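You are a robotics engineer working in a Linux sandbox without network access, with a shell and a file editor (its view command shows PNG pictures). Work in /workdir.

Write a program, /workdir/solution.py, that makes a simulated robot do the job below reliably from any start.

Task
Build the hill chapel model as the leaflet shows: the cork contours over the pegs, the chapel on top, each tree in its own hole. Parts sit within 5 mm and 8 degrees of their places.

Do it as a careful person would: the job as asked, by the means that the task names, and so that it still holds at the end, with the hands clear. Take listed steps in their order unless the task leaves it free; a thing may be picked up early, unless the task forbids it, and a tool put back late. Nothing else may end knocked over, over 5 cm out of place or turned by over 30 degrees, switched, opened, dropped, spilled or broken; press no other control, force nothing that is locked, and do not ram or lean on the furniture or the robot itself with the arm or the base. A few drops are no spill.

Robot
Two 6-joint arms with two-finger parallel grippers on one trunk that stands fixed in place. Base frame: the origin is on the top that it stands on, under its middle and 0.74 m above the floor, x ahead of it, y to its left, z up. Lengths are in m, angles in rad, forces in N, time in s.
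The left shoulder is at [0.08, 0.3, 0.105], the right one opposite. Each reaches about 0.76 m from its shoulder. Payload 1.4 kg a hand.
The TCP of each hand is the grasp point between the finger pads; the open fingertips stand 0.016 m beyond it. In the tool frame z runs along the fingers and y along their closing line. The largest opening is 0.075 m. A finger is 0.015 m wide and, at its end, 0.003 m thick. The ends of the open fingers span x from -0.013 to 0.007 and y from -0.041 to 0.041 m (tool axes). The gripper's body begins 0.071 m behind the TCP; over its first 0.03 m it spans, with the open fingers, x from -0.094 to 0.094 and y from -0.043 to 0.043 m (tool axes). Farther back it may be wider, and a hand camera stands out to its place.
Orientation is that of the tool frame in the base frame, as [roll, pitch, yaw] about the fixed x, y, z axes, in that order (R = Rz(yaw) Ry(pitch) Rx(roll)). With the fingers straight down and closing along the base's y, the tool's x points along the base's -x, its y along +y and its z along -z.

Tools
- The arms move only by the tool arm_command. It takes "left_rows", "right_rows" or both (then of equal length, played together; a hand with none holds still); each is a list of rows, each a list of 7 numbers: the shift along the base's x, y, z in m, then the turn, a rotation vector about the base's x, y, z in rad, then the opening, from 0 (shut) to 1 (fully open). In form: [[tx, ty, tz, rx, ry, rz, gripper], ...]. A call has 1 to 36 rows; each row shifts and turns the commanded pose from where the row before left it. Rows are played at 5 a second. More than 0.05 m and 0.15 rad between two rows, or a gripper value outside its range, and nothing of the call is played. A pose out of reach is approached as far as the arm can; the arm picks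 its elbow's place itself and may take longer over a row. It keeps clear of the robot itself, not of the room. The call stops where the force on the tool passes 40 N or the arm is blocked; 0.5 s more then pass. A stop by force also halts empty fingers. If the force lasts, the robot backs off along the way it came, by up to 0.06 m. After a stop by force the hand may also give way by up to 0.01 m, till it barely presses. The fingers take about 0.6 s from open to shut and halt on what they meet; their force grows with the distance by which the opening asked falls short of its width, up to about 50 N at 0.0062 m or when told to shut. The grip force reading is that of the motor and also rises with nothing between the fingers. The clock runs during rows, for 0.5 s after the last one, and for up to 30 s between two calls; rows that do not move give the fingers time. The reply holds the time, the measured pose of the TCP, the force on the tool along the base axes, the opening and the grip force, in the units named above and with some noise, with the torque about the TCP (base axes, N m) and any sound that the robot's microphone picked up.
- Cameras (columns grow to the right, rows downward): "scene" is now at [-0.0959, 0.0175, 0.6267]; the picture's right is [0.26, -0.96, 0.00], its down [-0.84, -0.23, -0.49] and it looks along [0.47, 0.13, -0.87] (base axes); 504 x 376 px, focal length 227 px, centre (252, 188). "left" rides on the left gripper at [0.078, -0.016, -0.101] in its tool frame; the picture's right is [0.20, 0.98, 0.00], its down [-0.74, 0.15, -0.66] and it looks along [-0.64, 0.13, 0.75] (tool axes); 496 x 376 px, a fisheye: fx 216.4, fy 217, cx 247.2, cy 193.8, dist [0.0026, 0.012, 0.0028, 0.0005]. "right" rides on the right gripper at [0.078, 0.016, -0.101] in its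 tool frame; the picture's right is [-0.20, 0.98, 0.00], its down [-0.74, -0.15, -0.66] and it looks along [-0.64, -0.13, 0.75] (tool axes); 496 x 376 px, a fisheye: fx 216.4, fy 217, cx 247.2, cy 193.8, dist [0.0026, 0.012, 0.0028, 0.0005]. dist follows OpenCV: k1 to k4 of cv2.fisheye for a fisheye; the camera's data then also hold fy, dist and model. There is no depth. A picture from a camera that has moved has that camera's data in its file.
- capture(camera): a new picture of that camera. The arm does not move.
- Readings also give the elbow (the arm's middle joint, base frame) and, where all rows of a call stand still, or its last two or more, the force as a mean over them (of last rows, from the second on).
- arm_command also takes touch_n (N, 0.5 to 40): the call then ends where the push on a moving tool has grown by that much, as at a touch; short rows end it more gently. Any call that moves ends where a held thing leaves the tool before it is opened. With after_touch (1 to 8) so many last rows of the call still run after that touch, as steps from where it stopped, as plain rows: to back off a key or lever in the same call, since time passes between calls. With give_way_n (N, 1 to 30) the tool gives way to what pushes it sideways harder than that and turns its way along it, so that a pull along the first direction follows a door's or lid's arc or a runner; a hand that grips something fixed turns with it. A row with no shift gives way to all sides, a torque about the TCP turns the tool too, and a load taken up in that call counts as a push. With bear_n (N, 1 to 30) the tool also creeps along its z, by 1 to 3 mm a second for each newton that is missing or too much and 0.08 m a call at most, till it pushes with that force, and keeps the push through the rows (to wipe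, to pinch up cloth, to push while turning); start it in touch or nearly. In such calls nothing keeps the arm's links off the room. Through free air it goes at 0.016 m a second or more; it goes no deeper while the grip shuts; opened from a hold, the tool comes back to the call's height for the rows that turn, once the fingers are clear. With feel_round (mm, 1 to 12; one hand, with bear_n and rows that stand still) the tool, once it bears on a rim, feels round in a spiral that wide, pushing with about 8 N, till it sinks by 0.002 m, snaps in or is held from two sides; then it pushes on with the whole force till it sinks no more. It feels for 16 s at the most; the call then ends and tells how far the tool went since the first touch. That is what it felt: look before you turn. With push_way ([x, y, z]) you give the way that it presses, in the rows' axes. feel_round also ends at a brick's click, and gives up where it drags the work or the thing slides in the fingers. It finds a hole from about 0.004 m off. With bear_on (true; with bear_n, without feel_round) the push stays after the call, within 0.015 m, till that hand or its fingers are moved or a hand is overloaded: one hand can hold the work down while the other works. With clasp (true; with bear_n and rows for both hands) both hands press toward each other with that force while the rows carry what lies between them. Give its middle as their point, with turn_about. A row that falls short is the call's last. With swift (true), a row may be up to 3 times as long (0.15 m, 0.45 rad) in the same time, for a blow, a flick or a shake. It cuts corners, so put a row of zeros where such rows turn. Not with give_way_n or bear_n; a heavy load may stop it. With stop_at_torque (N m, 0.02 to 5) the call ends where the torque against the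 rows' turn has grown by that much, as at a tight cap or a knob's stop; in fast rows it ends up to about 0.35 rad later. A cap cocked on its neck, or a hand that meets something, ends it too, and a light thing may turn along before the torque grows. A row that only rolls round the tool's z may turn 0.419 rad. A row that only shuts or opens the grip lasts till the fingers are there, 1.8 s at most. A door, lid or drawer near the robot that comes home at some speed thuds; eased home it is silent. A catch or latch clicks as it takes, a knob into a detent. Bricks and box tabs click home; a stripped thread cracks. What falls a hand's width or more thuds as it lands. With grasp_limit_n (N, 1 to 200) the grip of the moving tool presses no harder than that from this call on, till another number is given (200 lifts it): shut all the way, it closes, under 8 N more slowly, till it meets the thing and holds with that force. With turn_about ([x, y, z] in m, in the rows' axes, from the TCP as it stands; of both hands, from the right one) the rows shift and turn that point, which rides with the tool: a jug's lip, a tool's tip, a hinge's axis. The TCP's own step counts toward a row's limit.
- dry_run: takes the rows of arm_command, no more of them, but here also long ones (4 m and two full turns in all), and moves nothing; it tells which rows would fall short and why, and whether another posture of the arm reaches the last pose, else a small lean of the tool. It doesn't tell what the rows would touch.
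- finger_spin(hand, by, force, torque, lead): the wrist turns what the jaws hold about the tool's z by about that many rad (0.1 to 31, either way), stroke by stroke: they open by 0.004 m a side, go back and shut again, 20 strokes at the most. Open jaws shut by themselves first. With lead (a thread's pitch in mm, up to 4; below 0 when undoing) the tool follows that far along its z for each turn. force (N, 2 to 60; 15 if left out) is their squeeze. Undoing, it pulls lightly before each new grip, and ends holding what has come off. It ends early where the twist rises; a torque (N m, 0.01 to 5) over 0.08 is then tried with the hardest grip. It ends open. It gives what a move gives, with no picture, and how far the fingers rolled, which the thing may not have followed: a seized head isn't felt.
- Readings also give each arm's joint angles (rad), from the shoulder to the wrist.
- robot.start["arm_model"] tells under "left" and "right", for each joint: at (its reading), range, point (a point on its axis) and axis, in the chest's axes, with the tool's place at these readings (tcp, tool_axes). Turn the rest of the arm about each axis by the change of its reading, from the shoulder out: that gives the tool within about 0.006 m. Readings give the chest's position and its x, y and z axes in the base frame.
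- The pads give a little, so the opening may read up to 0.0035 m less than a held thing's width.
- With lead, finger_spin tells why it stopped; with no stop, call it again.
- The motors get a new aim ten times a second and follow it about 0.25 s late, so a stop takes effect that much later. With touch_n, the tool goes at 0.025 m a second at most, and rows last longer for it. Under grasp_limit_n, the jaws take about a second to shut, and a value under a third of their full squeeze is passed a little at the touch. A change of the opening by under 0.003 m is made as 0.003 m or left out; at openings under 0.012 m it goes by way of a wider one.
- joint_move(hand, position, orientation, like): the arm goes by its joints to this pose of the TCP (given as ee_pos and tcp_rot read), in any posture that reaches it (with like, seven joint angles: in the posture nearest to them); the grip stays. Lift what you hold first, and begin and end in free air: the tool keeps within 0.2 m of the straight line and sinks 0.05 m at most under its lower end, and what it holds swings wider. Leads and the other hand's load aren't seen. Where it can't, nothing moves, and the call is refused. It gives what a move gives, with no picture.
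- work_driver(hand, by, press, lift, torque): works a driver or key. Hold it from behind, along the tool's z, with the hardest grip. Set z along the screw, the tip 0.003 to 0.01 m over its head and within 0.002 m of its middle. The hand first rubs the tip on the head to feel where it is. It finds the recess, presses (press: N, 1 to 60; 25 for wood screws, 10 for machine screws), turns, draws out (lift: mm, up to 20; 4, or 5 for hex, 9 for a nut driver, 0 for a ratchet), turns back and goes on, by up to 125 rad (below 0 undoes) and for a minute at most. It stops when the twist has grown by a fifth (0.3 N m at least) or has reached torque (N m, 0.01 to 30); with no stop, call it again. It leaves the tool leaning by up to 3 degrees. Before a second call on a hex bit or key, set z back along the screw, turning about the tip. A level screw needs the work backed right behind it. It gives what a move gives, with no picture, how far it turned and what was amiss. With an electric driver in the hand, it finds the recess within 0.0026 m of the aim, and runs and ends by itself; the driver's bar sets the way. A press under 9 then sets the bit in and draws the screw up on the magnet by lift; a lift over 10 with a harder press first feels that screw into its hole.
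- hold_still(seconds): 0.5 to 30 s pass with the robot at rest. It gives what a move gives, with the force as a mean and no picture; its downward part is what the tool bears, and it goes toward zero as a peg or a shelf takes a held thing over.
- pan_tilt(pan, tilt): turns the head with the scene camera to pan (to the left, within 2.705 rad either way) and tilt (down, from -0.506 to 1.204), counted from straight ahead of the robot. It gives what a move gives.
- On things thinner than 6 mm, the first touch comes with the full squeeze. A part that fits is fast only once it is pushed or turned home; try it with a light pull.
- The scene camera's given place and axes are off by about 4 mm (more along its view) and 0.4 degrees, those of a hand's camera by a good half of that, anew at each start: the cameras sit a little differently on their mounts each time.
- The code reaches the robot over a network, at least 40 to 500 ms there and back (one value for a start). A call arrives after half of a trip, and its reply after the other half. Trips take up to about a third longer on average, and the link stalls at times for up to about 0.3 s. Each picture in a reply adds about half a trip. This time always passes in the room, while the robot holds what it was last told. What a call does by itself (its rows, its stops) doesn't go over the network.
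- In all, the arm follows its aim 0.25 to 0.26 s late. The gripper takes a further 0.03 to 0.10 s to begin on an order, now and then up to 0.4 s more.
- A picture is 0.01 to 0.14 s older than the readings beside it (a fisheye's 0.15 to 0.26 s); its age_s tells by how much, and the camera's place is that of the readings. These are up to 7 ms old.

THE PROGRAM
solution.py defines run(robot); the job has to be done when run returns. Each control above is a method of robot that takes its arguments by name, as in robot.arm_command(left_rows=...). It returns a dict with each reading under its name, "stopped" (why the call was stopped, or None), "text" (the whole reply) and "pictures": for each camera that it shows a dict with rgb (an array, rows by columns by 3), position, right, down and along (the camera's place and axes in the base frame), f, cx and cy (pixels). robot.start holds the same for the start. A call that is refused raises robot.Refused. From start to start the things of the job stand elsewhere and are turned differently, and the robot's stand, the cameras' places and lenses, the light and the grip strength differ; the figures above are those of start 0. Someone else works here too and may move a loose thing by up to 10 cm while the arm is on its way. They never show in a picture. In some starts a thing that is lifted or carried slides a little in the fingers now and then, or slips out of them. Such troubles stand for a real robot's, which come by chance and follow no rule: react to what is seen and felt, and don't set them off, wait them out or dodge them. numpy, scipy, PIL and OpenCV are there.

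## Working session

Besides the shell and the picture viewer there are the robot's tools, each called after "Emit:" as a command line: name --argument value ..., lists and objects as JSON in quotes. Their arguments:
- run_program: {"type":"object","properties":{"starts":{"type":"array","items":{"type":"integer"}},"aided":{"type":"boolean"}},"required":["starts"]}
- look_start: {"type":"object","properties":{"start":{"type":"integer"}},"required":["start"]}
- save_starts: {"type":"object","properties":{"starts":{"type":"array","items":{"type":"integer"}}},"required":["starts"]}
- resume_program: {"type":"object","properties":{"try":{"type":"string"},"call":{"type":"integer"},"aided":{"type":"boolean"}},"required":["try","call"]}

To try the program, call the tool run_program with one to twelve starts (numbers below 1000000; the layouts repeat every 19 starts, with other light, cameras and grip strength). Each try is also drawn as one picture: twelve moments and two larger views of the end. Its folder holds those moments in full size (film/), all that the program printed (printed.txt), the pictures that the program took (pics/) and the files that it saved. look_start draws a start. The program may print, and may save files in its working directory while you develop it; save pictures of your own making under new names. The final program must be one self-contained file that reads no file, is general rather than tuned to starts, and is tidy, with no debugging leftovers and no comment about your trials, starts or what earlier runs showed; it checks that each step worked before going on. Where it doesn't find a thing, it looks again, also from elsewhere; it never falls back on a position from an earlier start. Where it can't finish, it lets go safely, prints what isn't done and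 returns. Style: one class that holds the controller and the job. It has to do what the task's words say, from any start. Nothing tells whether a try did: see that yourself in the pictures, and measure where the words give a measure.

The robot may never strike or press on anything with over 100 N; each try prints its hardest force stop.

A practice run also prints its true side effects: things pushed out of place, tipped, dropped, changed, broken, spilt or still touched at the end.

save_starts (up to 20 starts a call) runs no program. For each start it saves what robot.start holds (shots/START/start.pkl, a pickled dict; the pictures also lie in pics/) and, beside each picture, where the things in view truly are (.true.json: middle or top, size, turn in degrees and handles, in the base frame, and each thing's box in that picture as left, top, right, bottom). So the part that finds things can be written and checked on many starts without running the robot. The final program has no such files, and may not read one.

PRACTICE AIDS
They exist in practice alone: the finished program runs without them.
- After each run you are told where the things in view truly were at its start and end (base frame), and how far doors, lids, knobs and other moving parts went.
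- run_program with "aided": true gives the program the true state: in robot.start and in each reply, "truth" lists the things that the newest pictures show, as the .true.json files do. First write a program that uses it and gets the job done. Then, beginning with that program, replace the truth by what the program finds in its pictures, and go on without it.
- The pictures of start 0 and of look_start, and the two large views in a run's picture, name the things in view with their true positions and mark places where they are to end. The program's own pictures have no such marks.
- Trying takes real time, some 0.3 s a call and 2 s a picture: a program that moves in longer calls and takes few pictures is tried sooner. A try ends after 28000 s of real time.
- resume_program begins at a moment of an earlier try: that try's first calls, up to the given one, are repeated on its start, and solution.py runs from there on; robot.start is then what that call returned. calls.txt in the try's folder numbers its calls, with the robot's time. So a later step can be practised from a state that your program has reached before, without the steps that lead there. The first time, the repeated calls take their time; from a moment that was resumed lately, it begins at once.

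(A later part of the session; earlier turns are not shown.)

View /workdir/v/a.png

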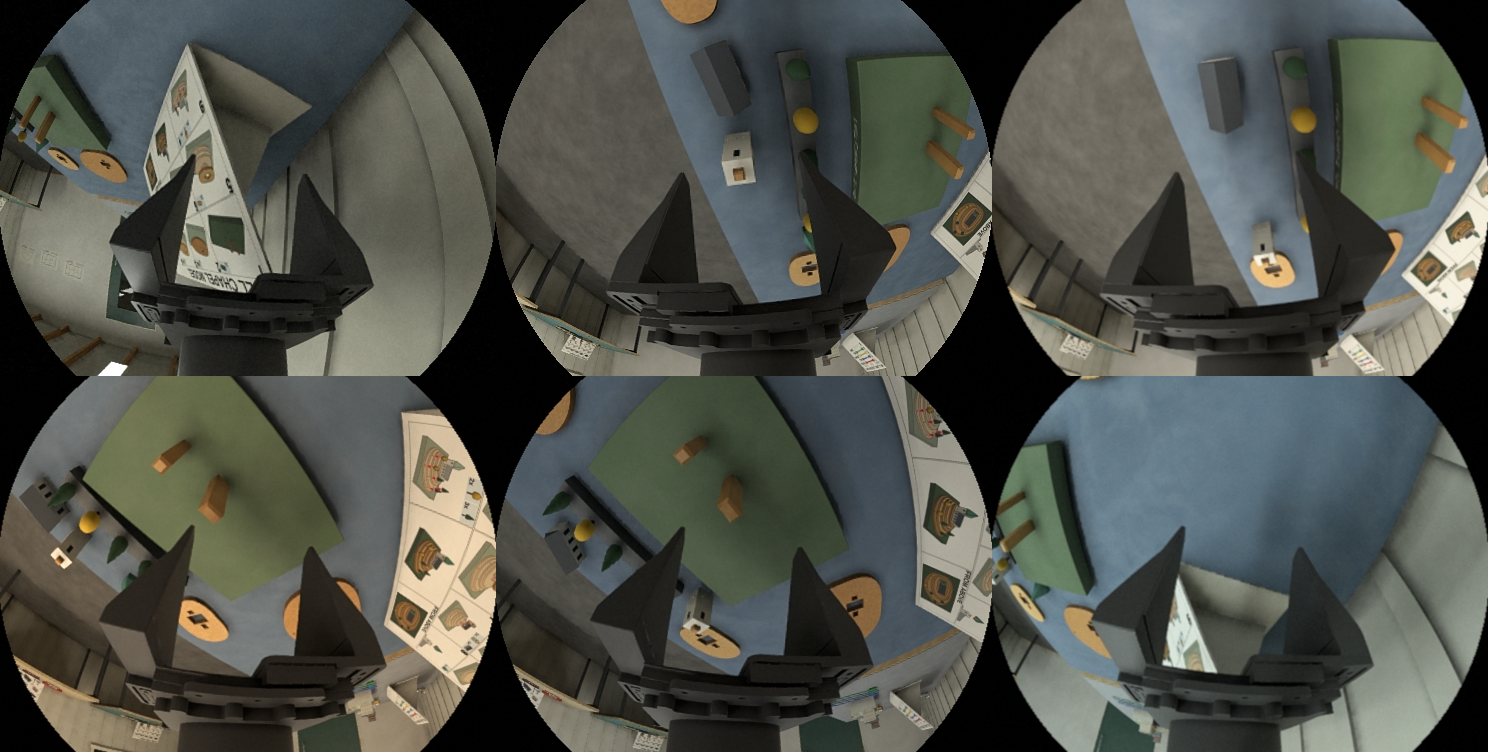

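```bash
mkdir -p /workdir/dev && cd /workdir/dev && cat > kin.py <<'EOF'
import numpy as np, cv2
from scipy.spatial.transform import Rotation as Rot
def rv(v): return Rot.from_rotvec(v).as_matrix()
def logr(R): return Rot.from_matrix(R).as_rotvec()
def pose(R=None,p=(0,0,0)):
    T=np.eye(4)
    if R is not None: T[:3,:3]=R
    T[:3,3]=p
    return T
def Rx(a): return rv([a,0,0])
def Ry(a): return rv([0,a,0])
def Rz(a): return rv([0,0,a])
class Arm:
    def __init__(s,model,chest):
        idx=[0,1,3,4,5,6]
        s.at=np.array(model['at'])[idx]; s.rng=np.array(model['range'])[idx]
        s.pt=np.array(model['point'])[idx]+chest; s.ax=np.array(model['axis'])[idx]
        s.ax/=np.linalg.norm(s.ax,axis=1)[:,None]
        U,_,V=np.linalg.svd(np.array(model['tool_axes']).T)
        s.T0=pose(U@V,np.array(model['tcp'])+chest)
    def fk(s,q,full=False):
        T=np.eye(4);P=[];A=[]
        for i in range(6):
            P.append(T[:3,:3]@s.pt[i]+T[:3,3]);A.append(T[:3,:3]@s.ax[i])
            R=cv2.Rodrigues(s.ax[i]*(q[i]-s.at[i]))[0]
            T=T@pose(R,s.pt[i]-R@s.pt[i])
        T=T@s.T0
        return (T,np.array(P),np.array(A)) if full else T
if __name__=='__main__':
    import pickle
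    np.set_printoptions(precision=4,suppress=True)
    for st in [0,1,14]:
      d=pickle.load(open(f'/workdir/shots/{st}/start.pkl','rb'))
      for h in ['left','right']:
        a=Arm(d['arm_model'][h],np.array(d['chest position']))
        T,P,A=a.fk([0,0,np.pi/2,0,np.pi/2,0],True)
        print(h,T[:3].ravel());print(P.ravel());print(A.ravel())
        q=np.array(d[h+'_joint angles'])[[0,1,3,4,5,6]]
        print(a.fk(q)[:3,3],d[h+'_ee_pos'],Rot.from_matrix(a.fk(q)[:3,:3]).as_euler('xyz'),d[h+'_tcp_rot'])
        p=d['pictures'][h]
        Tc=pose(np.array([p['right'],p['down'],p['along']]).T,p['position'])
        Tt=pose(Rot.from_euler('xyz',d[h+'_tcp_rot']).as_matrix(),d[h+'_ee_pos'])
        print('cam',(np.linalg.inv(Tt)@Tc)[:3].ravel())
EOF
python3 kin.py
```

```text
left [-0.     -0.0002  1.      0.5652  0.0001  1.      0.0002  0.3    -1.
  0.0001 -0.      0.3849]
[0.06   0.3    0.064  0.08   0.3    0.1049 0.0799 0.3    0.369  0.325
 0.2999 0.4289 0.3989 0.3    0.4684 0.4343 0.3001 0.4289]
[ 0.      0.     -1.     -0.0001  1.      0.     -0.0001  1.     -0.
 -0.0001  1.     -0.     -0.     -0.      1.     -1.     -0.0002  0.    ]
[0.3954 0.2954 0.1211] [0.3954, 0.2955, 0.1213] [-3.1351 -0.0145 -3.1407] [-3.135, -0.014, -3.141]
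cam [ 0.2036 -0.7378 -0.6436  0.0779  0.9791  0.1527  0.1345 -0.0166 -0.001
 -0.6575  0.7535 -0.1   ]
right [-0.0001  0.      1.      0.5653  0.0001  1.     -0.     -0.3    -1.
  0.0001 -0.0001  0.3849]
[ 0.06   -0.3     0.064   0.08   -0.3     0.1049  0.08   -0.3     0.3689
  0.325  -0.3     0.4289  0.3991 -0.3     0.4684  0.4343 -0.3     0.4289]
[ 0.      0.      1.     -0.      1.      0.     -0.      1.      0.
 -0.      1.     -0.     -0.0001 -0.     -1.      1.     -0.0001 -0.0001]
[ 0.3969 -0.2951  0.1243] [0.397, -0.2953, 0.1246] [ 3.133  -0.0146  3.1406] [3.133, -0.014, 3.14]
cam [-0.2036 -0.7385 -0.6428  0.0785  0.9791 -0.1545 -0.1328  0.0167 -0.0012
 -0.6564  0.7544 -0.1014]
left [-0.      0.0001  1.      0.5655 -0.      1.     -0.0001  0.2999 -1.
 -0.     -0.      0.3851]
[0.0601 0.2999 0.0642 0.0801 0.2999 0.1051 0.0802 0.2998 0.3691 0.3251
 0.2999 0.4291 0.3991 0.2999 0.4686 0.4344 0.2999 0.4291]
[ 0.      0.     -1.      0.      1.      0.      0.      1.     -0.
  0.      1.      0.     -0.      0.      1.     -1.      0.      0.0001]
[0.3057 0.2963 0.1787] [0.3054, 0.2964, 0.1783] [-3.1323  0.5015 -3.1402] [-3.133, 0.499, -3.14]
cam [ 0.2006 -0.7382 -0.644   0.0784  0.9796  0.1516  0.1314 -0.0167  0.0006
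 -0.6572  0.7536 -0.0997]
right [-0.      0.      1.      0.5653 -0.      1.     -0.     -0.3001 -1.
 -0.     -0.      0.3851]
[ 0.0601 -0.3001  0.0642  0.0801 -0.3001  0.1051  0.0801 -0.3001  0.3691
  0.3251 -0.3001  0.4291  0.3991 -0.3001  0.4686  0.4344 -0.3001  0.4291]
[ 0.      0.      1.      0.      1.      0.      0.      1.      0.
  0.      1.      0.     -0.0001 -0.     -1.      1.     -0.     -0.    ]
[ 0.3969 -0.2955  0.1244] [0.3968, -0.2954, 0.1244] [ 3.135  -0.0175 -3.1416] [3.135, -0.018, 3.141]
cam [-0.2036 -0.7381 -0.6433  0.0777  0.9791 -0.1543 -0.1328  0.0164 -0.0013
 -0.6567  0.7541 -0.1013]
left [-0.      0.0001  1.      0.5652 -0.      1.     -0.0001  0.2998 -1.
 -0.     -0.      0.385 ]
[0.06   0.2999 0.0641 0.08   0.2999 0.105  0.08   0.2999 0.369  0.325
 0.2998 0.429  0.3989 0.2999 0.4686 0.4343 0.2999 0.429 ]
[ 0.      0.     -1.      0.      1.      0.      0.      1.      0.
  0.      1.      0.     -0.      0.      1.     -1.      0.0001 -0.    ]
[0.3875 0.2201 0.1275] [0.3871, 0.2208, 0.1275] [-3.1338 -0.0061  3.1376] [-3.135, -0.007, 3.14]
cam [ 0.2019 -0.7386 -0.6432  0.0783  0.9794  0.1524  0.1326 -0.0155  0.0002
 -0.6568  0.7541 -0.0998]
right [ 0.0002 -0.      1.      0.5653 -0.0002  1.      0.     -0.3001 -1.
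 -0.0002  0.0002  0.3851]
[ 0.06   -0.3001  0.0641  0.08   -0.3001  0.105   0.08   -0.3001  0.369
  0.325  -0.3     0.429   0.3989 -0.3001  0.4685  0.4343 -0.3     0.4291]
[ 0.      0.      1.      0.      1.      0.      0.      1.      0.
  0.      1.     -0.      0.0001 -0.     -1.      1.      0.      0.0002]
[ 0.3972 -0.2956  0.1242] [0.3972, -0.2954, 0.1241] [ 3.1349 -0.0163 -3.1394] [3.135, -0.016, -3.14]
cam [-0.2027 -0.7378 -0.6439  0.0785  0.9793 -0.1529 -0.133   0.0153 -0.0004
 -0.6575  0.7534 -0.1019]
```

```bash
cd /workdir/dev && cat > base.py <<'EOF'
import numpy as np, cv2, pickle, time
from scipy.spatial.transform import Rotation as Rot
np.set_printoptions(precision=4,suppress=True,linewidth=160)
def rv(v): return cv2.Rodrigues(np.asarray(v,float))[0]
def logr(R): return Rot.from_matrix(R).as_rotvec()
def pose(R=None,p=(0,0,0)):
    T=np.eye(4)
    if R is not None: T[:3,:3]=R
    T[:3,3]=p
    return T
def inv(T): return pose(T[:3,:3].T,-T[:3,:3].T@T[:3,3])
def Rx(a): return rv([a,0,0])
def Ry(a): return rv([0,a,0])
def Rz(a): return rv([0,0,a])
def unit(v): v=np.asarray(v,float); return v/np.linalg.norm(v)
DOWN=np.diag([-1.,1,-1])
SIDE={'left':1,'right':-1}
LO=np.array([-2.58,-1.535,0.035,-1.535,-1.535,-2.059]);HI=np.array([2.58,2.059,3.054,1.535,1.535,2.059])
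WRIST=np.array([0.044,0,0.1663]);FORE=np.hypot(.245,.06);BEND=np.arctan2(.06,.245)
def fk(hand,q):
    Z=Rz(q[0]);a=q[1];b=a+q[2]-np.pi/2;c=b+q[3]
    w=np.array([.02+.264*np.sin(a)+FORE*np.cos(b-BEND)+.074*np.cos(c),0,.105+.264*np.cos(a)-FORE*np.sin(b-BEND)-.074*np.sin(c)])
    R=Z@Ry(c)@Rz(q[4])@Rx(q[5])@Ry(np.pi/2)
    return pose(R,Z@w+[.06,.3*SIDE[hand],0]+R@WRIST)
def ik(hand,T):
    R=T[:3,:3];w=T[:3,3]-R@WRIST-[.06,.3*SIDE[hand],0]
    yaw=np.arctan2(w[1],w[0]);M=Rz(-yaw)@R@Ry(-np.pi/2)
    c=np.arctan2(-M[2,0],M[0,0]);q4=np.arcsin(np.clip(M[1,0],-1,1));q5=np.arctan2(-M[1,2],M[1,1])
    r=np.hypot(w[0],w[1])-.02-.074*np.cos(c);z=w[2]-.105+.074*np.sin(c);d=np.hypot(r,z)
    k=(d*d-.264**2-FORE**2)/(2*.264*FORE)
    e=np.arccos(np.clip(k,-1,1));a=np.arctan2(r,z)-np.arctan2(FORE*np.sin(e),.264+FORE*np.cos(e))
    q2=e+BEND;q=np.array([yaw,a,q2,c-(a+q2-np.pi/2),q4,q5])
    return q,min((q-LO).min(),(HI-q).min(),e-.35 if k<1 else -.35-(k-1)*5)
def joints(hand,r):
    q=np.array(r[hand+'_joint angles'])[[0,1,3,4,5,6]];s=-SIDE[hand]
    return np.array([q[0]*s,q[1],q[2],q[3],np.pi/2-q[4],q[5]*s])
def tcp(hand,r): return pose(Rot.from_euler('xyz',r[hand+'_tcp_rot']).as_matrix(),r[hand+'_ee_pos'])
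def campose(p):
    U,_,V=np.linalg.svd(np.array([p['right'],p['down'],p['along']]).T)
    return pose(U@V,p['position'])
def toolR(yaw,tilt=0,roll=0): return Rz(yaw)@Ry(-tilt)@DOWN@Rz(roll)
EOF
cat > t1.py <<'EOF'
from base import *
for st in [1,14]:
  d=pickle.load(open(f'/workdir/shots/{st}/start.pkl','rb'))
  for h in SIDE:
    q=joints(h,d);print(q,ik(h,tcp(h,d)),(inv(fk(h,q))@tcp(h,d))[:3,3])
for q in [np.array([.3,.5,1.3,.7,.4,-.8])]:
    for h in SIDE: print(ik(h,fk(h,q)))
from kin import Arm
for h in SIDE:
    a=Arm(d['arm_model'][h],np.array(d['chest position']));s=-SIDE[h]
    print((inv(a.fk([q[0]*s,q[1],q[2],q[3],np.pi/2-q[4],q[5]*s]))@fk(h,q))[:3].ravel())
print('max z by r and tilt (margin .05)')
for tilt in [0,10,20,30,40,50,60,70]:
    out=[]
    for r in np.arange(.1,.8,.05):
        zs=[z for z in np.arange(0,.5,.005) if ik('left',pose(toolR(0,np.radians(tilt)),[.06+r,.3,z]))[1]>.05]
        out.append(f'{r:.2f}:'+(f'{zs[0]*100:.0f}-{zs[-1]*100:.0f}' if zs else 'x'))
    print(tilt,' '.join(out))
EOF
python3 t1.py
```

```text
[-0.01   -0.374   1.946   1.068   0.0038 -0.01  ] (array([-0.0109, -0.3725,  1.9455,  1.0695, -0.0026, -0.011 ]), np.float64(0.46549737339580166)) [ 0.0003 -0.0013  0.0002]
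[0.009  0.445  1.285  1.429  0.0068 0.009 ] (array([0.0091, 0.4454, 1.2837, 1.4304, 0.0068, 0.0096]), np.float64(0.1045997809935999)) [ 0.0001  0.     -0.0002]
[-0.208   0.429   1.293   1.424   0.0088 -0.204 ] (array([-0.207 ,  0.4279,  1.2947,  1.4246, -0.0079, -0.2054]), np.float64(0.11042113155825395)) [ 0.001  -0.0023 -0.0002]
[0.009  0.445  1.285  1.428  0.0068 0.007 ] (array([0.0093, 0.445 , 1.2851, 1.4274, 0.0067, 0.0077]), np.float64(0.10757816366419637)) [-0.0001  0.0001  0.    ]
(array([ 0.3,  0.5,  1.3,  0.7,  0.4, -0.8]), np.float64(0.7098289921398272))
(array([ 0.3,  0.5,  1.3,  0.7,  0.4, -0.8]), np.float64(0.7098289921398272))
[ 0.8439  0.1516 -0.5146 -0.0926  0.1516  0.8528  0.4998  0.0899  0.5147 -0.4998  0.6966 -0.0277]
[ 1.     -0.0002  0.0001  0.0001  0.0002  1.      0.0001  0.0001 -0.0001 -0.0001  1.      0.0001]
max z by r and tilt (margin .05)
0 0.10:0-14 0.15:0-16 0.20:0-16 0.25:0-16 0.30:0-16 0.35:0-14 0.40:0-10 0.45:0-4 0.50:x 0.55:x 0.60:x 0.65:x 0.70:x 0.75:x
10 0.10:0-15 0.15:0-18 0.20:0-20 0.25:0-20 0.30:0-20 0.35:0-18 0.40:0-16 0.45:0-12 0.50:0-2 0.55:x 0.60:x 0.65:x 0.70:x 0.75:x
20 0.10:0-18 0.15:0-21 0.20:0-24 0.25:0-24 0.30:0-24 0.35:0-24 0.40:0-22 0.45:0-18 0.50:0-12 0.55:x 0.60:x 0.65:x 0.70:x 0.75:x
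30 0.10:0-20 0.15:0-25 0.20:0-28 0.25:0-29 0.30:0-30 0.35:0-29 0.40:0-28 0.45:0-24 0.50:0-18 0.55:0-11 0.60:x 0.65:x 0.70:x 0.75:x
40 0.10:4-24 0.15:0-29 0.20:0-32 0.25:0-34 0.30:0-34 0.35:0-34 0.40:0-32 0.45:0-29 0.50:0-24 0.55:0-19 0.60:0-10 0.65:x 0.70:x 0.75:x
50 0.10:11-30 0.15:3-34 0.20:2-37 0.25:0-39 0.30:0-40 0.35:0-39 0.40:0-37 0.45:0-34 0.50:0-30 0.55:0-26 0.60:0-19 0.65:0-9 0.70:x 0.75:x
60 0.10:x 0.15:12-40 0.20:4-42 0.25:4-44 0.30:0-44 0.35:0-43 0.40:0-41 0.45:0-39 0.50:0-36 0.55:0-32 0.60:0-26 0.65:0-18 0.70:0-6 0.75:x
70 0.10:x 0.15:18-46 0.20:10-48 0.25:8-48 0.30:6-48 0.35:0-47 0.40:0-46 0.45:0-44 0.50:0-40 0.55:0-37 0.60:0-32 0.65:0-26 0.70:0-17 0.75:x
```

```bash
cd /workdir/dev && sed -i 's/np.pi\/2-q\[4\],q\[5\]\*s\])/(np.pi\/2-q[4])*s,q[5]*s])/' base.py && cat > ctl.py <<'EOF'
class Ctl:
    def __init__(s,robot):
        s.r=robot;s.last=robot.start;s.log=[]
        s.cmd={h:tcp(h,s.last) for h in SIDE};s.grip={h:1. for h in SIDE}
        s.X={h:inv(s.cmd[h])@campose(robot.start['pictures'][h]) for h in SIDE}
        s.note('start',robot.start)
    def note(s,tag,r):
        s.log.append((tag,{h:s.cmd[h].copy() for h in SIDE},r))
    def save(s): pickle.dump(s.log,open('log.pkl','wb'))
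    def play(s,h,Ts,grip=None,**kw):
        rows=[];T0=s.cmd[h]
        if grip is not None: s.grip[h]=grip
        for T in Ts:
            rows.append([*(T[:3,3]-T0[:3,3]),*logr(T[:3,:3]@T0[:3,:3].T),s.grip[h]]);T0=T
        for i in range(0,len(rows),36):
            r=s.r.arm_command(**{h+'_rows':[[float(x) for x in w] for w in rows[i:i+36]]},**kw);s.last=r
            if r['stopped']:
                print('STOP',r['stopped']);s.cmd[h]=tcp(h,r);s.note('stop',r);return r
        s.cmd[h]=T0.copy();s.note('move',r);return r
    def line(s,h,T,step=.03,turn=.12,grip=None,wait=0,**kw):
        A=s.cmd[h];d=T[:3,3]-A[:3,3];w=logr(T[:3,:3]@A[:3,:3].T)
        n=int(max(1,np.ceil(np.linalg.norm(d)/step),np.ceil(np.linalg.norm(w)/turn)))
        Ts=[pose(rv(w*k/n)@A[:3,:3],A[:3,3]+d*k/n) for k in range(1,n+1)]
        return s.play(h,Ts+[T]*wait,grip,**kw)
    def jmove(s,h,T,**kw):
        a=ik(h,s.cmd[h])[0];b,m=ik(h,T)
        if m<0: print('unreachable',T[:3,3],m);return None
        n=1
        while True:
            Ts=[s.cmd[h]]+[fk(h,a+(b-a)*k/n) for k in range(1,n+1)]
            if all(np.linalg.norm(u[:3,3]-v[:3,3])<.04 and np.linalg.norm(logr(u[:3,:3]@v[:3,:3].T))<.14 for u,v in zip(Ts,Ts[1:])): break
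            n+=1
        return s.play(h,Ts[1:],**kw)
    def shot(s,h,tag='pic'):
        r=s.r.capture(camera=h);s.note(tag,r);s.last=r;return r['pictures'][h]
    def view(s,h,target,dist,elev,azim,row=100,zmin=.1):
        """azim: direction from the camera to the target"""
        e,a=np.radians([elev,azim]);d=np.array([np.cos(e)*np.cos(a),np.cos(e)*np.sin(a),-np.sin(e)])
        c=np.array(target)-dist*d;best=None
        for roll in np.radians(np.arange(-180,180,5)):
            x=np.array([-np.sin(a),np.cos(a),0]);R=np.array([x,np.cross(d,x),d]).T@Rz(roll)@Rx((row-193)/217)
            T=pose(R,c)@inv(s.X[h]);q,m=ik(h,T)
            if m>.08 and T[2,3]>zmin and (best is None or abs(q[5])+abs(q[4])<best[0]): best=(abs(q[5])+abs(q[4]),T)
        return None if best is None else best[1]
    def true(s,r=None):
        r=r or s.last
        t=r['truth'];t=t['things'] if isinstance(t,dict) else t
        return t
EOF
cat > e1.py <<'EOF'
def run(robot):
    c=Ctl(robot);h='right'
    print(type(robot.start.get('truth')),str(robot.start.get('truth'))[:300])
    n=np.array([-.342,-.94,0]);u=np.array([.94,-.342,0]);cen=np.array([.557,.231,.133])+n*.03
    c.jmove(h,pose(toolR(0,.5),[.4,-.3,.24]))
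    for du,dz in [(-.13,.05),(-.13,-.06),(0,.05),(0,-.06),(.13,.05),(.13,-.06)]:
        tg=cen+u*du+[0,0,dz]-n*dz*.5
        T=None
        for dist,el,az in [(.17,35,70),(.19,40,65),(.21,45,60),(.25,45,55),(.3,40,50)]:
            T=c.view(h,tg,dist,el,az,row=120,zmin=.12)
            if T is not None:
                tip=T[:3,3]-cen
                if tip@n+.5*tip[2]>.07: break
                T=None
        print(du,dz,dist,None if T is None else T[:3,3])
        if T is None: continue
        r=c.jmove(h,T);print(list(r['pictures']),tcp(h,r)[:3,3]-T[:3,3],logr(tcp(h,r)[:3,:3]@T[:3,:3].T));c.shot(h)
    c.jmove(h,pose(toolR(0.5,.5),[.45,-.1,.24]))
    for tg,dist,el,az in [((.474,-.081,.05),.17,80,30),((.474,-.081,.05),.2,55,30),((.216,-.03,.01),.15,85,50),((.193,-.202,.01),.15,85,30),((.3,-.31,.01),.17,85,0),((.39,-.3,.03),.17,70,0),((.45,-.235,.03),.17,60,0),((.6,-.23,.03),.17,60,0),((.743,-.236,.01),.2,55,0),((.762,-.079,.01),.23,50,17)]:
        T=c.view(h,tg,dist,el,az,row=60 if el>75 else 100,zmin=.11 if tg[0]>.25 else .04)
        if T is None: print('none',tg);continue
        U=T.copy();U[2,3]=max(U[2,3],.15)
        if ik(h,U)[1]>0: c.jmove(h,U)
        r=c.jmove(h,T);print(T[:3,3],tcp(h,r)[:3,3]-T[:3,3],logr(tcp(h,r)[:3,:3]@T[:3,:3].T));c.shot(h)
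        if ik(h,U)[1]>0: c.jmove(h,U)
    print(r['text'])
    c.save()
EOF
cat base.py ctl.py e1.py > ../solution.py
cat > t2.py <<'EOF'
import pickle
exec(open('/workdir/solution.py').read())
class Fake:
    def __init__(s,st): s.start=pickle.load(open(f'/workdir/shots/{st}/start.pkl','rb'))
    def arm_command(s,**k): return s.start
    def capture(s,**k): return s.start
import os;os.chdir('/tmp')
run(Fake(1))
EOF
python3 t2.py | cut -c1-100 | head -24
```

```text
<class 'NoneType'> None
-0.13 0.05 0.21 [0.423  0.191  0.2311]
['scene', 'right', 'left'] [-0.0262 -0.4864 -0.1067] [-1.0001 -0.2057  0.6432]
-0.13 -0.06 0.21 [0.416  0.1498 0.1361]
['scene', 'right', 'left'] [-0.0192 -0.4452 -0.0117] [-0.8147 -0.0174  0.0762]
0 0.05 0.25 [0.5143 0.1236 0.2541]
['scene', 'right', 'left'] [-0.1175 -0.419  -0.1297] [-1.0841 -0.243   0.9687]
0 -0.06 0.21 [0.4811 0.1464 0.1431]
['scene', 'right', 'left'] [-0.0843 -0.4418 -0.0187] [ 0.5517  0.7353 -2.2087]
0.13 0.05 0.3 None
0.13 -0.06 0.21 [0.5982 0.0974 0.1366]
['scene', 'right', 'left'] [-0.2014 -0.3928 -0.0122] [ 0.7402  0.7974 -2.3996]
[ 0.4988 -0.1459  0.11  ] [-0.102  -0.1495  0.0144] [-0.193   0.0324  0.8313]
[ 0.4739 -0.1002  0.1413] [-0.0771 -0.1952 -0.0169] [-0.1975  0.3112 -0.4031]
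[0.2623 0.0153 0.0568] [ 0.1345 -0.3107  0.0676] [-0.0042  0.0012 -0.9915]
[ 0.2542 -0.1808  0.0567] [ 0.1426 -0.1146  0.0677] [-0.0113  0.0005 -0.5554]
none (0.3, -0.31, 0.01)
none (0.39, -0.3, 0.03)
none (0.45, -0.235, 0.03)
none (0.6, -0.23, 0.03)
none (0.743, -0.236, 0.01)
none (0.762, -0.079, 0.01)
time: 0.0
left_ee_pos: [0.3054, 0.2964, 0.1783]
```

```bash
cd /workdir/dev && python3 - <<'EOF'
s=open('e1.py').read()
a=s.index("    for tg,dist,el,az in [((.474");b=s.index("    print(r['text'])")
s=s[:a]+'''    for p,yaw,tilt,roll in [((.5,-.15,.125),.35,.35,0),((.44,-.13,.14),.45,.2,0),((.44,-.2,.13),.3,.2,-1.2),((.262,.015,.08),.95,0,0),((.254,-.18,.08),.55,0,0),((.29,-.31,.08),0,0,0),((.4,-.3,.1),0,.15,0),((.45,-.235,.1),.15,.2,0),((.6,-.23,.1),.1,.7,0),((.70,-.236,.12),.1,1.0,0),((.69,-.11,.12),.3,1.0,0),((.66,-.11,.12),.3,.9,1.2)]:
        T=pose(toolR(yaw,tilt,roll),p)
        if ik(h,T)[1]<0: print('none',p,ik(h,T));continue
        U=T.copy();U[2,3]=max(U[2,3],.14)
        if ik(h,U)[1]>0: c.jmove(h,U)
        r=c.jmove(h,T);print(T[:3,3],tcp(h,r)[:3,3]-T[:3,3],logr(tcp(h,r)[:3,:3]@T[:3,:3].T));c.shot(h)
        if ik(h,U)[1]>0: c.jmove(h,U)
'''+s[b:]
open('e1.py','w').write(s)
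EOF
cat base.py ctl.py e1.py > ../solution.py; python3 t2.py | grep -i none
```

```text
<class 'NoneType'> None
0.13 0.05 0.3 None
```

Emit:
run_program --starts '[1]' --aided true

```text
start 1: the program ran to its end; ended at 63 s after 58 calls; force stops 0; side effects: none; picture: runs/003_start1/film.png
truly, at the start (base frame, m): hill model baseboard middle [0.474, -0.081, 0.046], turned 3.0 degrees; largest cork contour middle [0.762, -0.079, 0.005], turned -5.0 degrees; large cork contour middle [0.216, -0.03, 0.005], turned -13.0 degrees; medium cork contour middle [0.193, -0.202, 0.005], turned 1.0 degrees; small cork contour middle [0.743, -0.236, 0.005], turned 3.0 degrees; smallest cork contour middle [0.233, -0.311, 0.005], turned 2.0 degrees; model chapel nave middle [0.352, -0.302, 0.022], turned 7.0 degrees; model chapel tower middle [0.433, -0.306, 0.033], turned -5.0 degrees; model chapel spire middle [0.611, -0.229, 0.025], turned 1.0 degrees; model spruce middle [0.356, -0.235, 0.036], turned 0.0 degrees; model spruce middle [0.45, -0.235, 0.036], turned 0.0 degrees; model spruce middle [0.497, -0.235, 0.036], turned 0.0 degrees; model birch middle [0.403, -0.235, 0.029], turned 0.0 degrees; model birch middle [0.544, -0.235, 0.029], turned 0.0 degrees; hill chapel leaflet middle [0.557, 0.231, 0.133], turned -20.0 degrees; masking tape middle [-0.11, 0.31, 0.013], turned 0.0 degrees
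truly, at the end (base frame, m): hill model baseboard middle [0.509, -0.013, 0.046], turned 4.0 degrees; largest cork contour middle [0.762, -0.079, 0.005], turned -5.0 degrees; large cork contour middle [0.216, -0.03, 0.005], turned -13.0 degrees; medium cork contour middle [0.193, -0.202, 0.005], turned 1.0 degrees; small cork contour middle [0.743, -0.236, 0.005], turned 3.0 degrees; smallest cork contour middle [0.233, -0.311, 0.005], turned 2.0 degrees; model chapel nave middle [0.352, -0.302, 0.022], turned 7.0 degrees; model chapel tower middle [0.433, -0.306, 0.033], turned -5.0 degrees; model chapel spire middle [0.611, -0.229, 0.025], turned 1.0 degrees; model spruce middle [0.356, -0.235, 0.036], turned 0.0 degrees; model spruce middle [0.45, -0.235, 0.036], turned 0.0 degrees; model spruce middle [0.497, -0.235, 0.036], turned 0.0 degrees; model birch middle [0.403, -0.235, 0.029], turned 0.0 degrees; model birch middle [0.544, -0.235, 0.029], turned 0.0 degrees; hill chapel leaflet middle [0.557, 0.231, 0.133], turned -20.0 degrees; masking tape middle [-0.11, 0.31, 0.013], turned 0.0 degrees
<class 'list'> [{'name': 'hill model baseboard', 'centre': [0.474, -0.081, 0.046], 'size': [0.25, 0.176, 0.092], 'yaw': 3.0, 'tilt': 0, 'foot_top_z': [0.0, 0.092]}, {'name': 'largest cork contour', 'centre': [0.762, -0.079, 0.005], 'size': [0.221, 0.148, 0.01], 'yaw': -5.0, 'tilt': 0, 'foot_top_z': [0.0, 0.01]}, {
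-0.13 0.05 0.21 [0.423  0.191  0.2311]
[] [-0.0018 -0.0033  0.0029] [-0.0136 -0.0022 -0.0101]
-0.13 -0.06 0.21 [0.416  0.1498 0.1361]
[] [-0.0013  0.0011  0.0065] [ 0.0041 -0.0109 -0.0031]
0 0.05 0.25 [0.5143 0.1236 0.2541]
[] [ 0.0008  0.0012 -0.0105] [-0.0169  0.0116  0.0039]
0 -0.06 0.21 [0.4811 0.1464 0.1431]
[] [ 0.0014 -0.0013  0.0055] [ 0.0183 -0.0044 -0.0027]
0.13 0.05 0.3 None
0.13 -0.06 0.21 [0.5982 0.0974 0.1366]
[] [-0.0025 -0.0022  0.0057] [-0.0011 -0.0008 -0.0018]
[ 0.5   -0.15   0.125] [-0.0021  0.0003  0.0032] [-0.0011 -0.0015  0.007 ]
[ 0.44 -0.13  0.14] [ 0.0017 -0.0008 -0.0013] [ 0.0023 -0.0011 -0.0021]
[ 0.44 -0.2   0.13] [-0.0018  0.0028 -0.0042] [-0.0022  0.0143  0.0038]
[0.262 0.015 0.08 ] [ 0.0031 -0.0011  0.0018] [ 0.0071 -0.0056  0.0016]
[ 0.254 -0.18   0.08 ] [0.0013 0.0007 0.0023] [-0.0004 -0.0061  0.0016]
[ 0.29 -0.31  0.08] [ 0.0001 -0.0024  0.0061] [-0.0086 -0.012   0.0015]
[ 0.4 -0.3  0.1] [ 0.0001 -0.0021  0.007 ] [-0.0055 -0.01    0.0037]
[ 0.45  -0.235  0.1  ] [ 0.0016 -0.0035  0.0029] [ 0.0011  0.0032 -0.0001]
[ 0.6  -0.23  0.1 ] [-0.0021  0.004   0.0037] [-0.0005  0.002   0.0093]
[ 0.7   -0.236  0.12 ] [-0.0023  0.0037  0.0037] [ 0.0021 -0.0018 -0.0024]
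[ 0.69 -0.11  0.12] [-0.0006 -0.0022 -0.005 ] [-0.0044  0.0112 -0.0047]
[ 0.66 -0.11  0.12] [ 0.001   0.0011 -0.004 ] [-0.0146  0.0045  0.0026]
time: 61.6
left_ee_pos: [0.3053, 0.2964, 0.1784]
left_tcp_rot: [-3.133, 0.499, -3.14]
left_contact_force: [0.2, -0.3, 0.0]
left_wrist_torque: [-0.03, 0.02, -0.02]
left_opening: 0.0749
left_grasp_force: 0.1
left_joint angles: [0.01, -0.374, 0.0, 1.946, 1.068, 1.567, 0.01]
left_elbow: [-0.016, 0.301, 0.3511]
right_ee_pos: [0.661, -0.1089, 0.116]
right_tcp_rot: [2.288, 0.298, 2.114]
right_contact_force: [9.1, 2.9, 1.4]
right_wrist_torque: [-0.09, 0.07, -0.03]
right_opening: 0.0749
right_grasp_force: 0.1
right_joint angles: [0.232, 0.768, 0.0, 1.103, 0.38, 1.525, 1.147]
right_elbow: [0.2578, -0.2529, 0.2951]
right joints allow a turn about the tool's z of: [0.873, -3.316]
chest position: [0.0001, -0.0001, 0.1051]
chest axes: [[1.0, 0.0, 0.0], [0.0, 1.0, 0.0], [0.0, 0.0, 1.0]]
head pan, tilt: [-0.131, 0.99]
```

```bash
cd /workdir; ls runs/003_start1 runs/003_start1/pics | tr '\n' ' '; head -8 runs/003_start1/calls.txt | cut -c1-200; cat > dev/mont.py <<'EOF'
import sys,cv2,numpy as np
def mont(ims,cols=3,scale=1,out='/workdir/v/a.png',labels=None):
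    ims=[cv2.resize(i,None,fx=scale,fy=scale,interpolation=cv2.INTER_CUBIC) if scale!=1 else i.copy() for i in ims]
    H=max(i.shape[0] for i in ims);W=max(i.shape[1] for i in ims)
    ims=[cv2.copyMakeBorder(i,0,H-i.shape[0],0,W-i.shape[1],cv2.BORDER_CONSTANT) for i in ims]
    if labels:
        for i,l in zip(ims,labels): cv2.putText(i,str(l),(3,14),0,.5,(0,255,255),1)
    while len(ims)%cols: ims.append(np.zeros_like(ims[0]))
    cv2.imwrite(out,np.vstack([np.hstack(ims[i:i+cols]) for i in range(0,len(ims),cols)]))
EOF
cd dev; python3 -c "
from mont import *
import pickle
L=pickle.load(open('/workdir/runs/003_start1/log.pkl','rb'))
P=[r['pictures']['right']['rgb'][:,:,::-1] for t,c,r in L if t=='pic']
mont([np.rot90(p[:300,40:456],2) for p in P[:5]],2,2)
"
```

```text
runs/003_start1: calls.txt film film.png log.pkl pics printed.txt solution.py  runs/003_start1/pics: 000_left.json 000_left.png 000_right.json 000_right.png 000_scene.json 000_scene.png 003_right.json 003_right.png 006_right.json 006_right.png 008_right.json 008_right.png 011_right.json 011_right.png 013_right.json 013_right.png 018_right.json 018_right.png 023_right.json 023_right.png 027_right.json 027_right.png 031_right.json 031_right.png 035_right.json 035_right.png 039_right.json 039_right.png 044_right.json 044_right.png 048_right.json 048_right.png 053_right.json 053_right.png 058_right.json 058_right.png 062_right.json 062_right.png 067_right.json 067_right.png 1 1.4 s arm_command
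2 4.8 s arm_command
3 5.0 s capture
4 6.7 s arm_command
5 6.8 s capture
6 8.9 s arm_command
7 9.0 s capture
8 15.4 s arm_command
```

View /workdir/v/a.png

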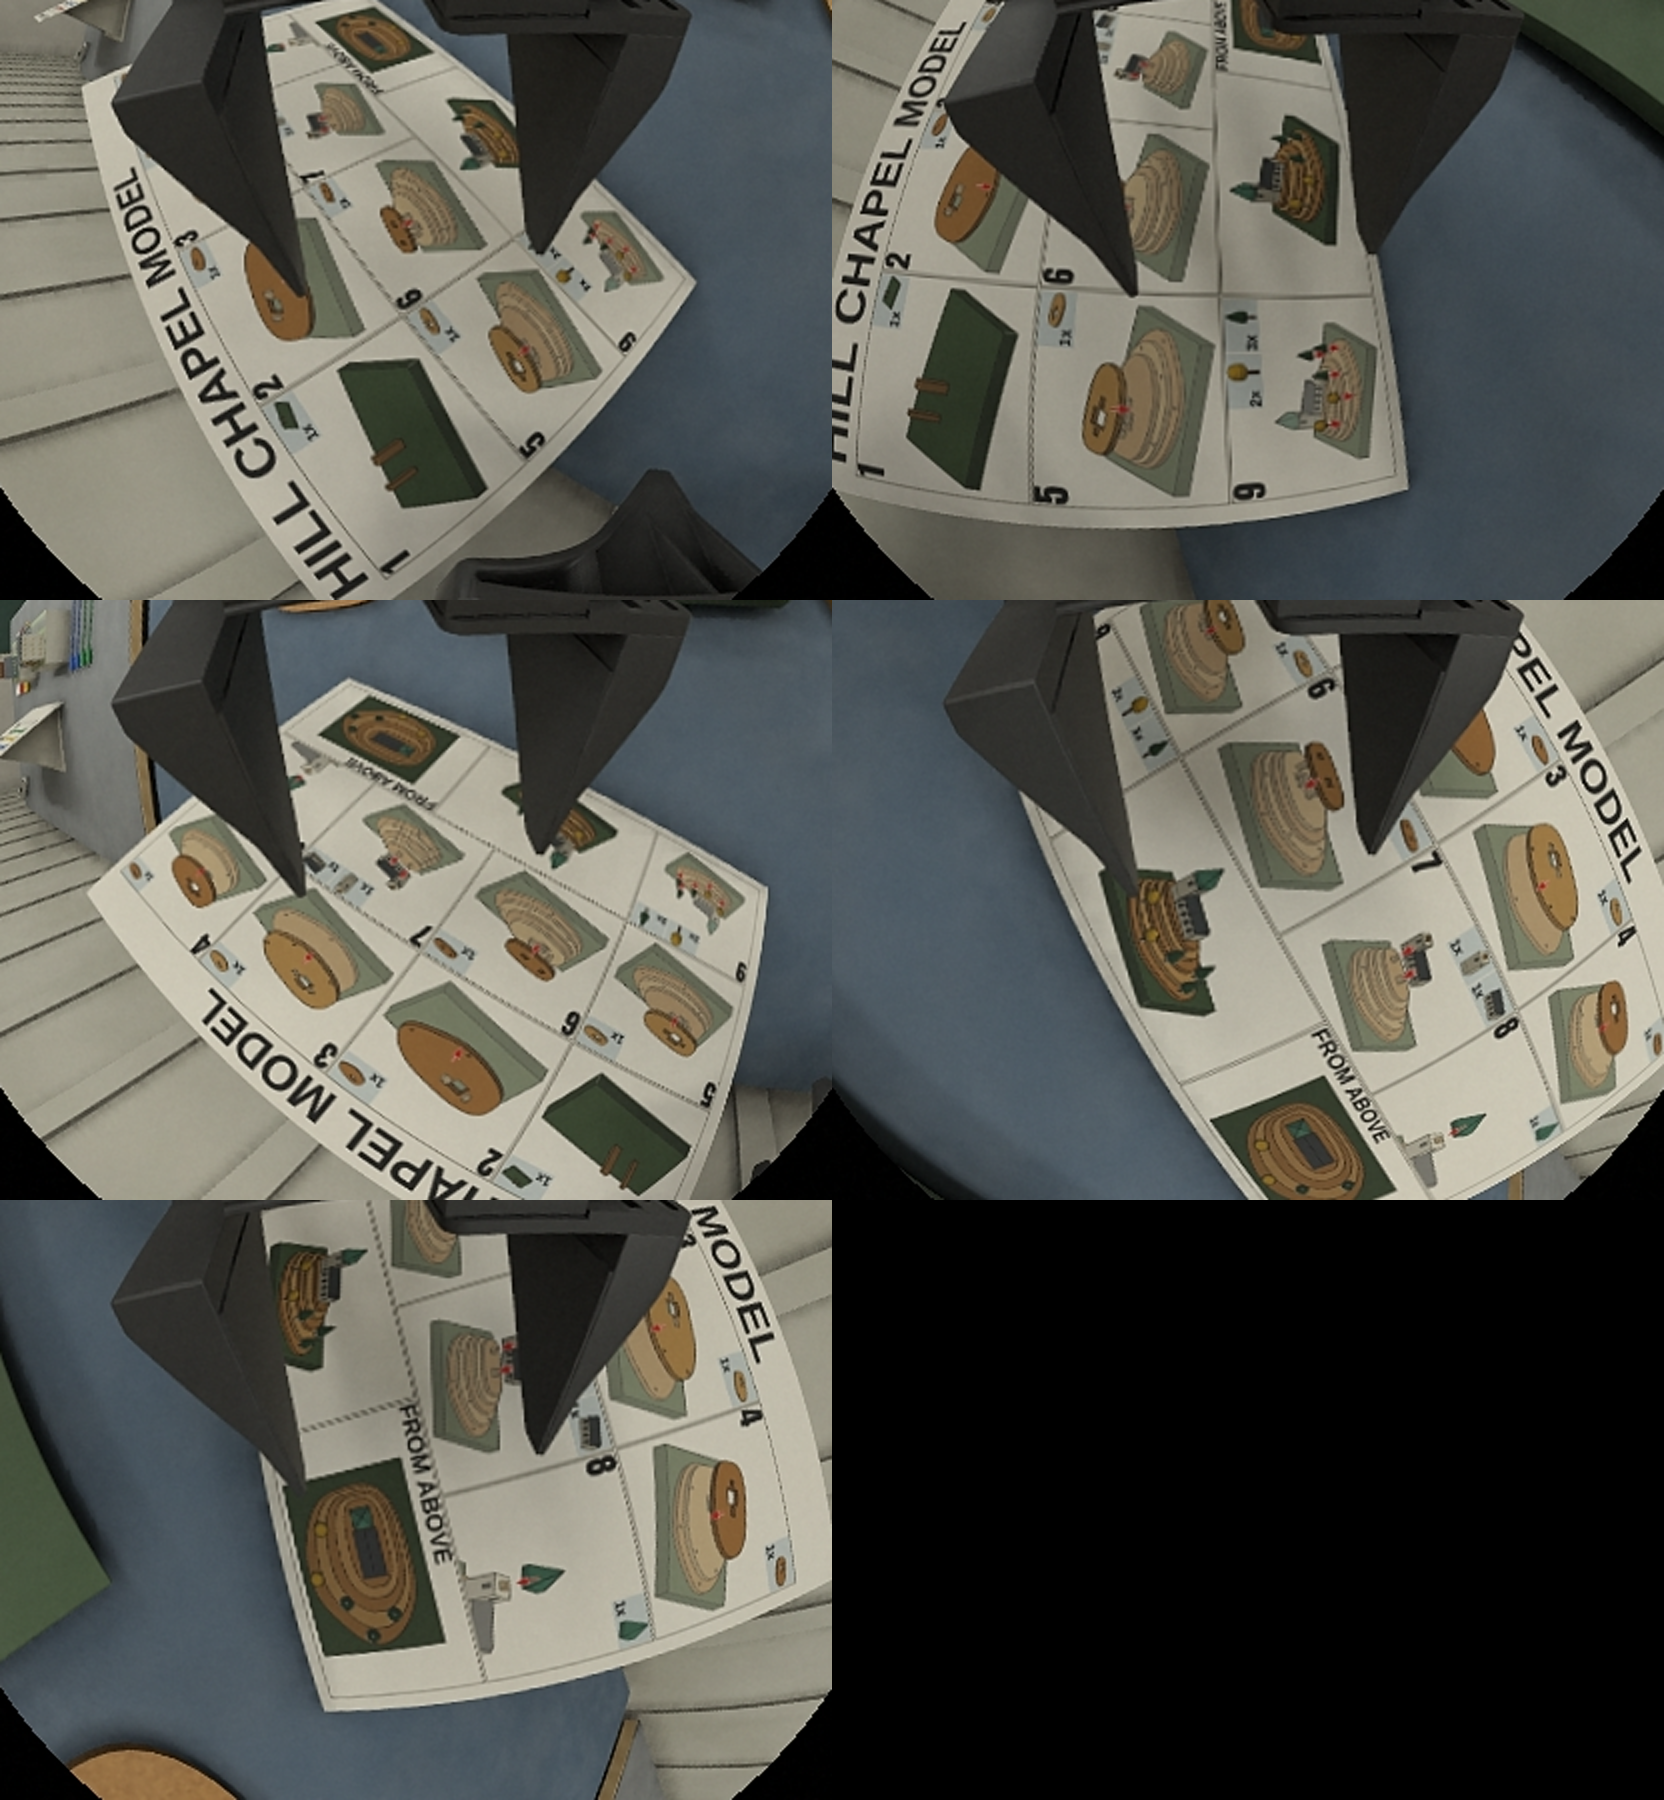

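```bash
cd /workdir/dev; python3 -c "
from mont import *
import pickle
L=pickle.load(open('/workdir/runs/003_start1/log.pkl','rb'))
P=[r['pictures']['right']['rgb'][:,:,::-1] for t,c,r in L if t=='pic']
Q=[np.rot90(p[:300,40:456],2) for p in P[:5]]
g=lambda a:(255*(a/255.)**.7).astype(np.uint8)
mont([g(np.rot90(Q[4][120:240,135:235],1)),g(np.rot90(Q[3][125:225,120:220],1)),g(np.rot90(Q[1][145:245,190:290],-1)),g(np.rot90(Q[3][150:250,230:330],1)),g(np.rot90(Q[4][150:250,210:310],1)),g(np.rot90(Q[1][40:140,180:280],-1))],3,5)
mont(P[5:],3,1,'/workdir/v/b.png',range(5,20))
"
```

```text
(no output)
```

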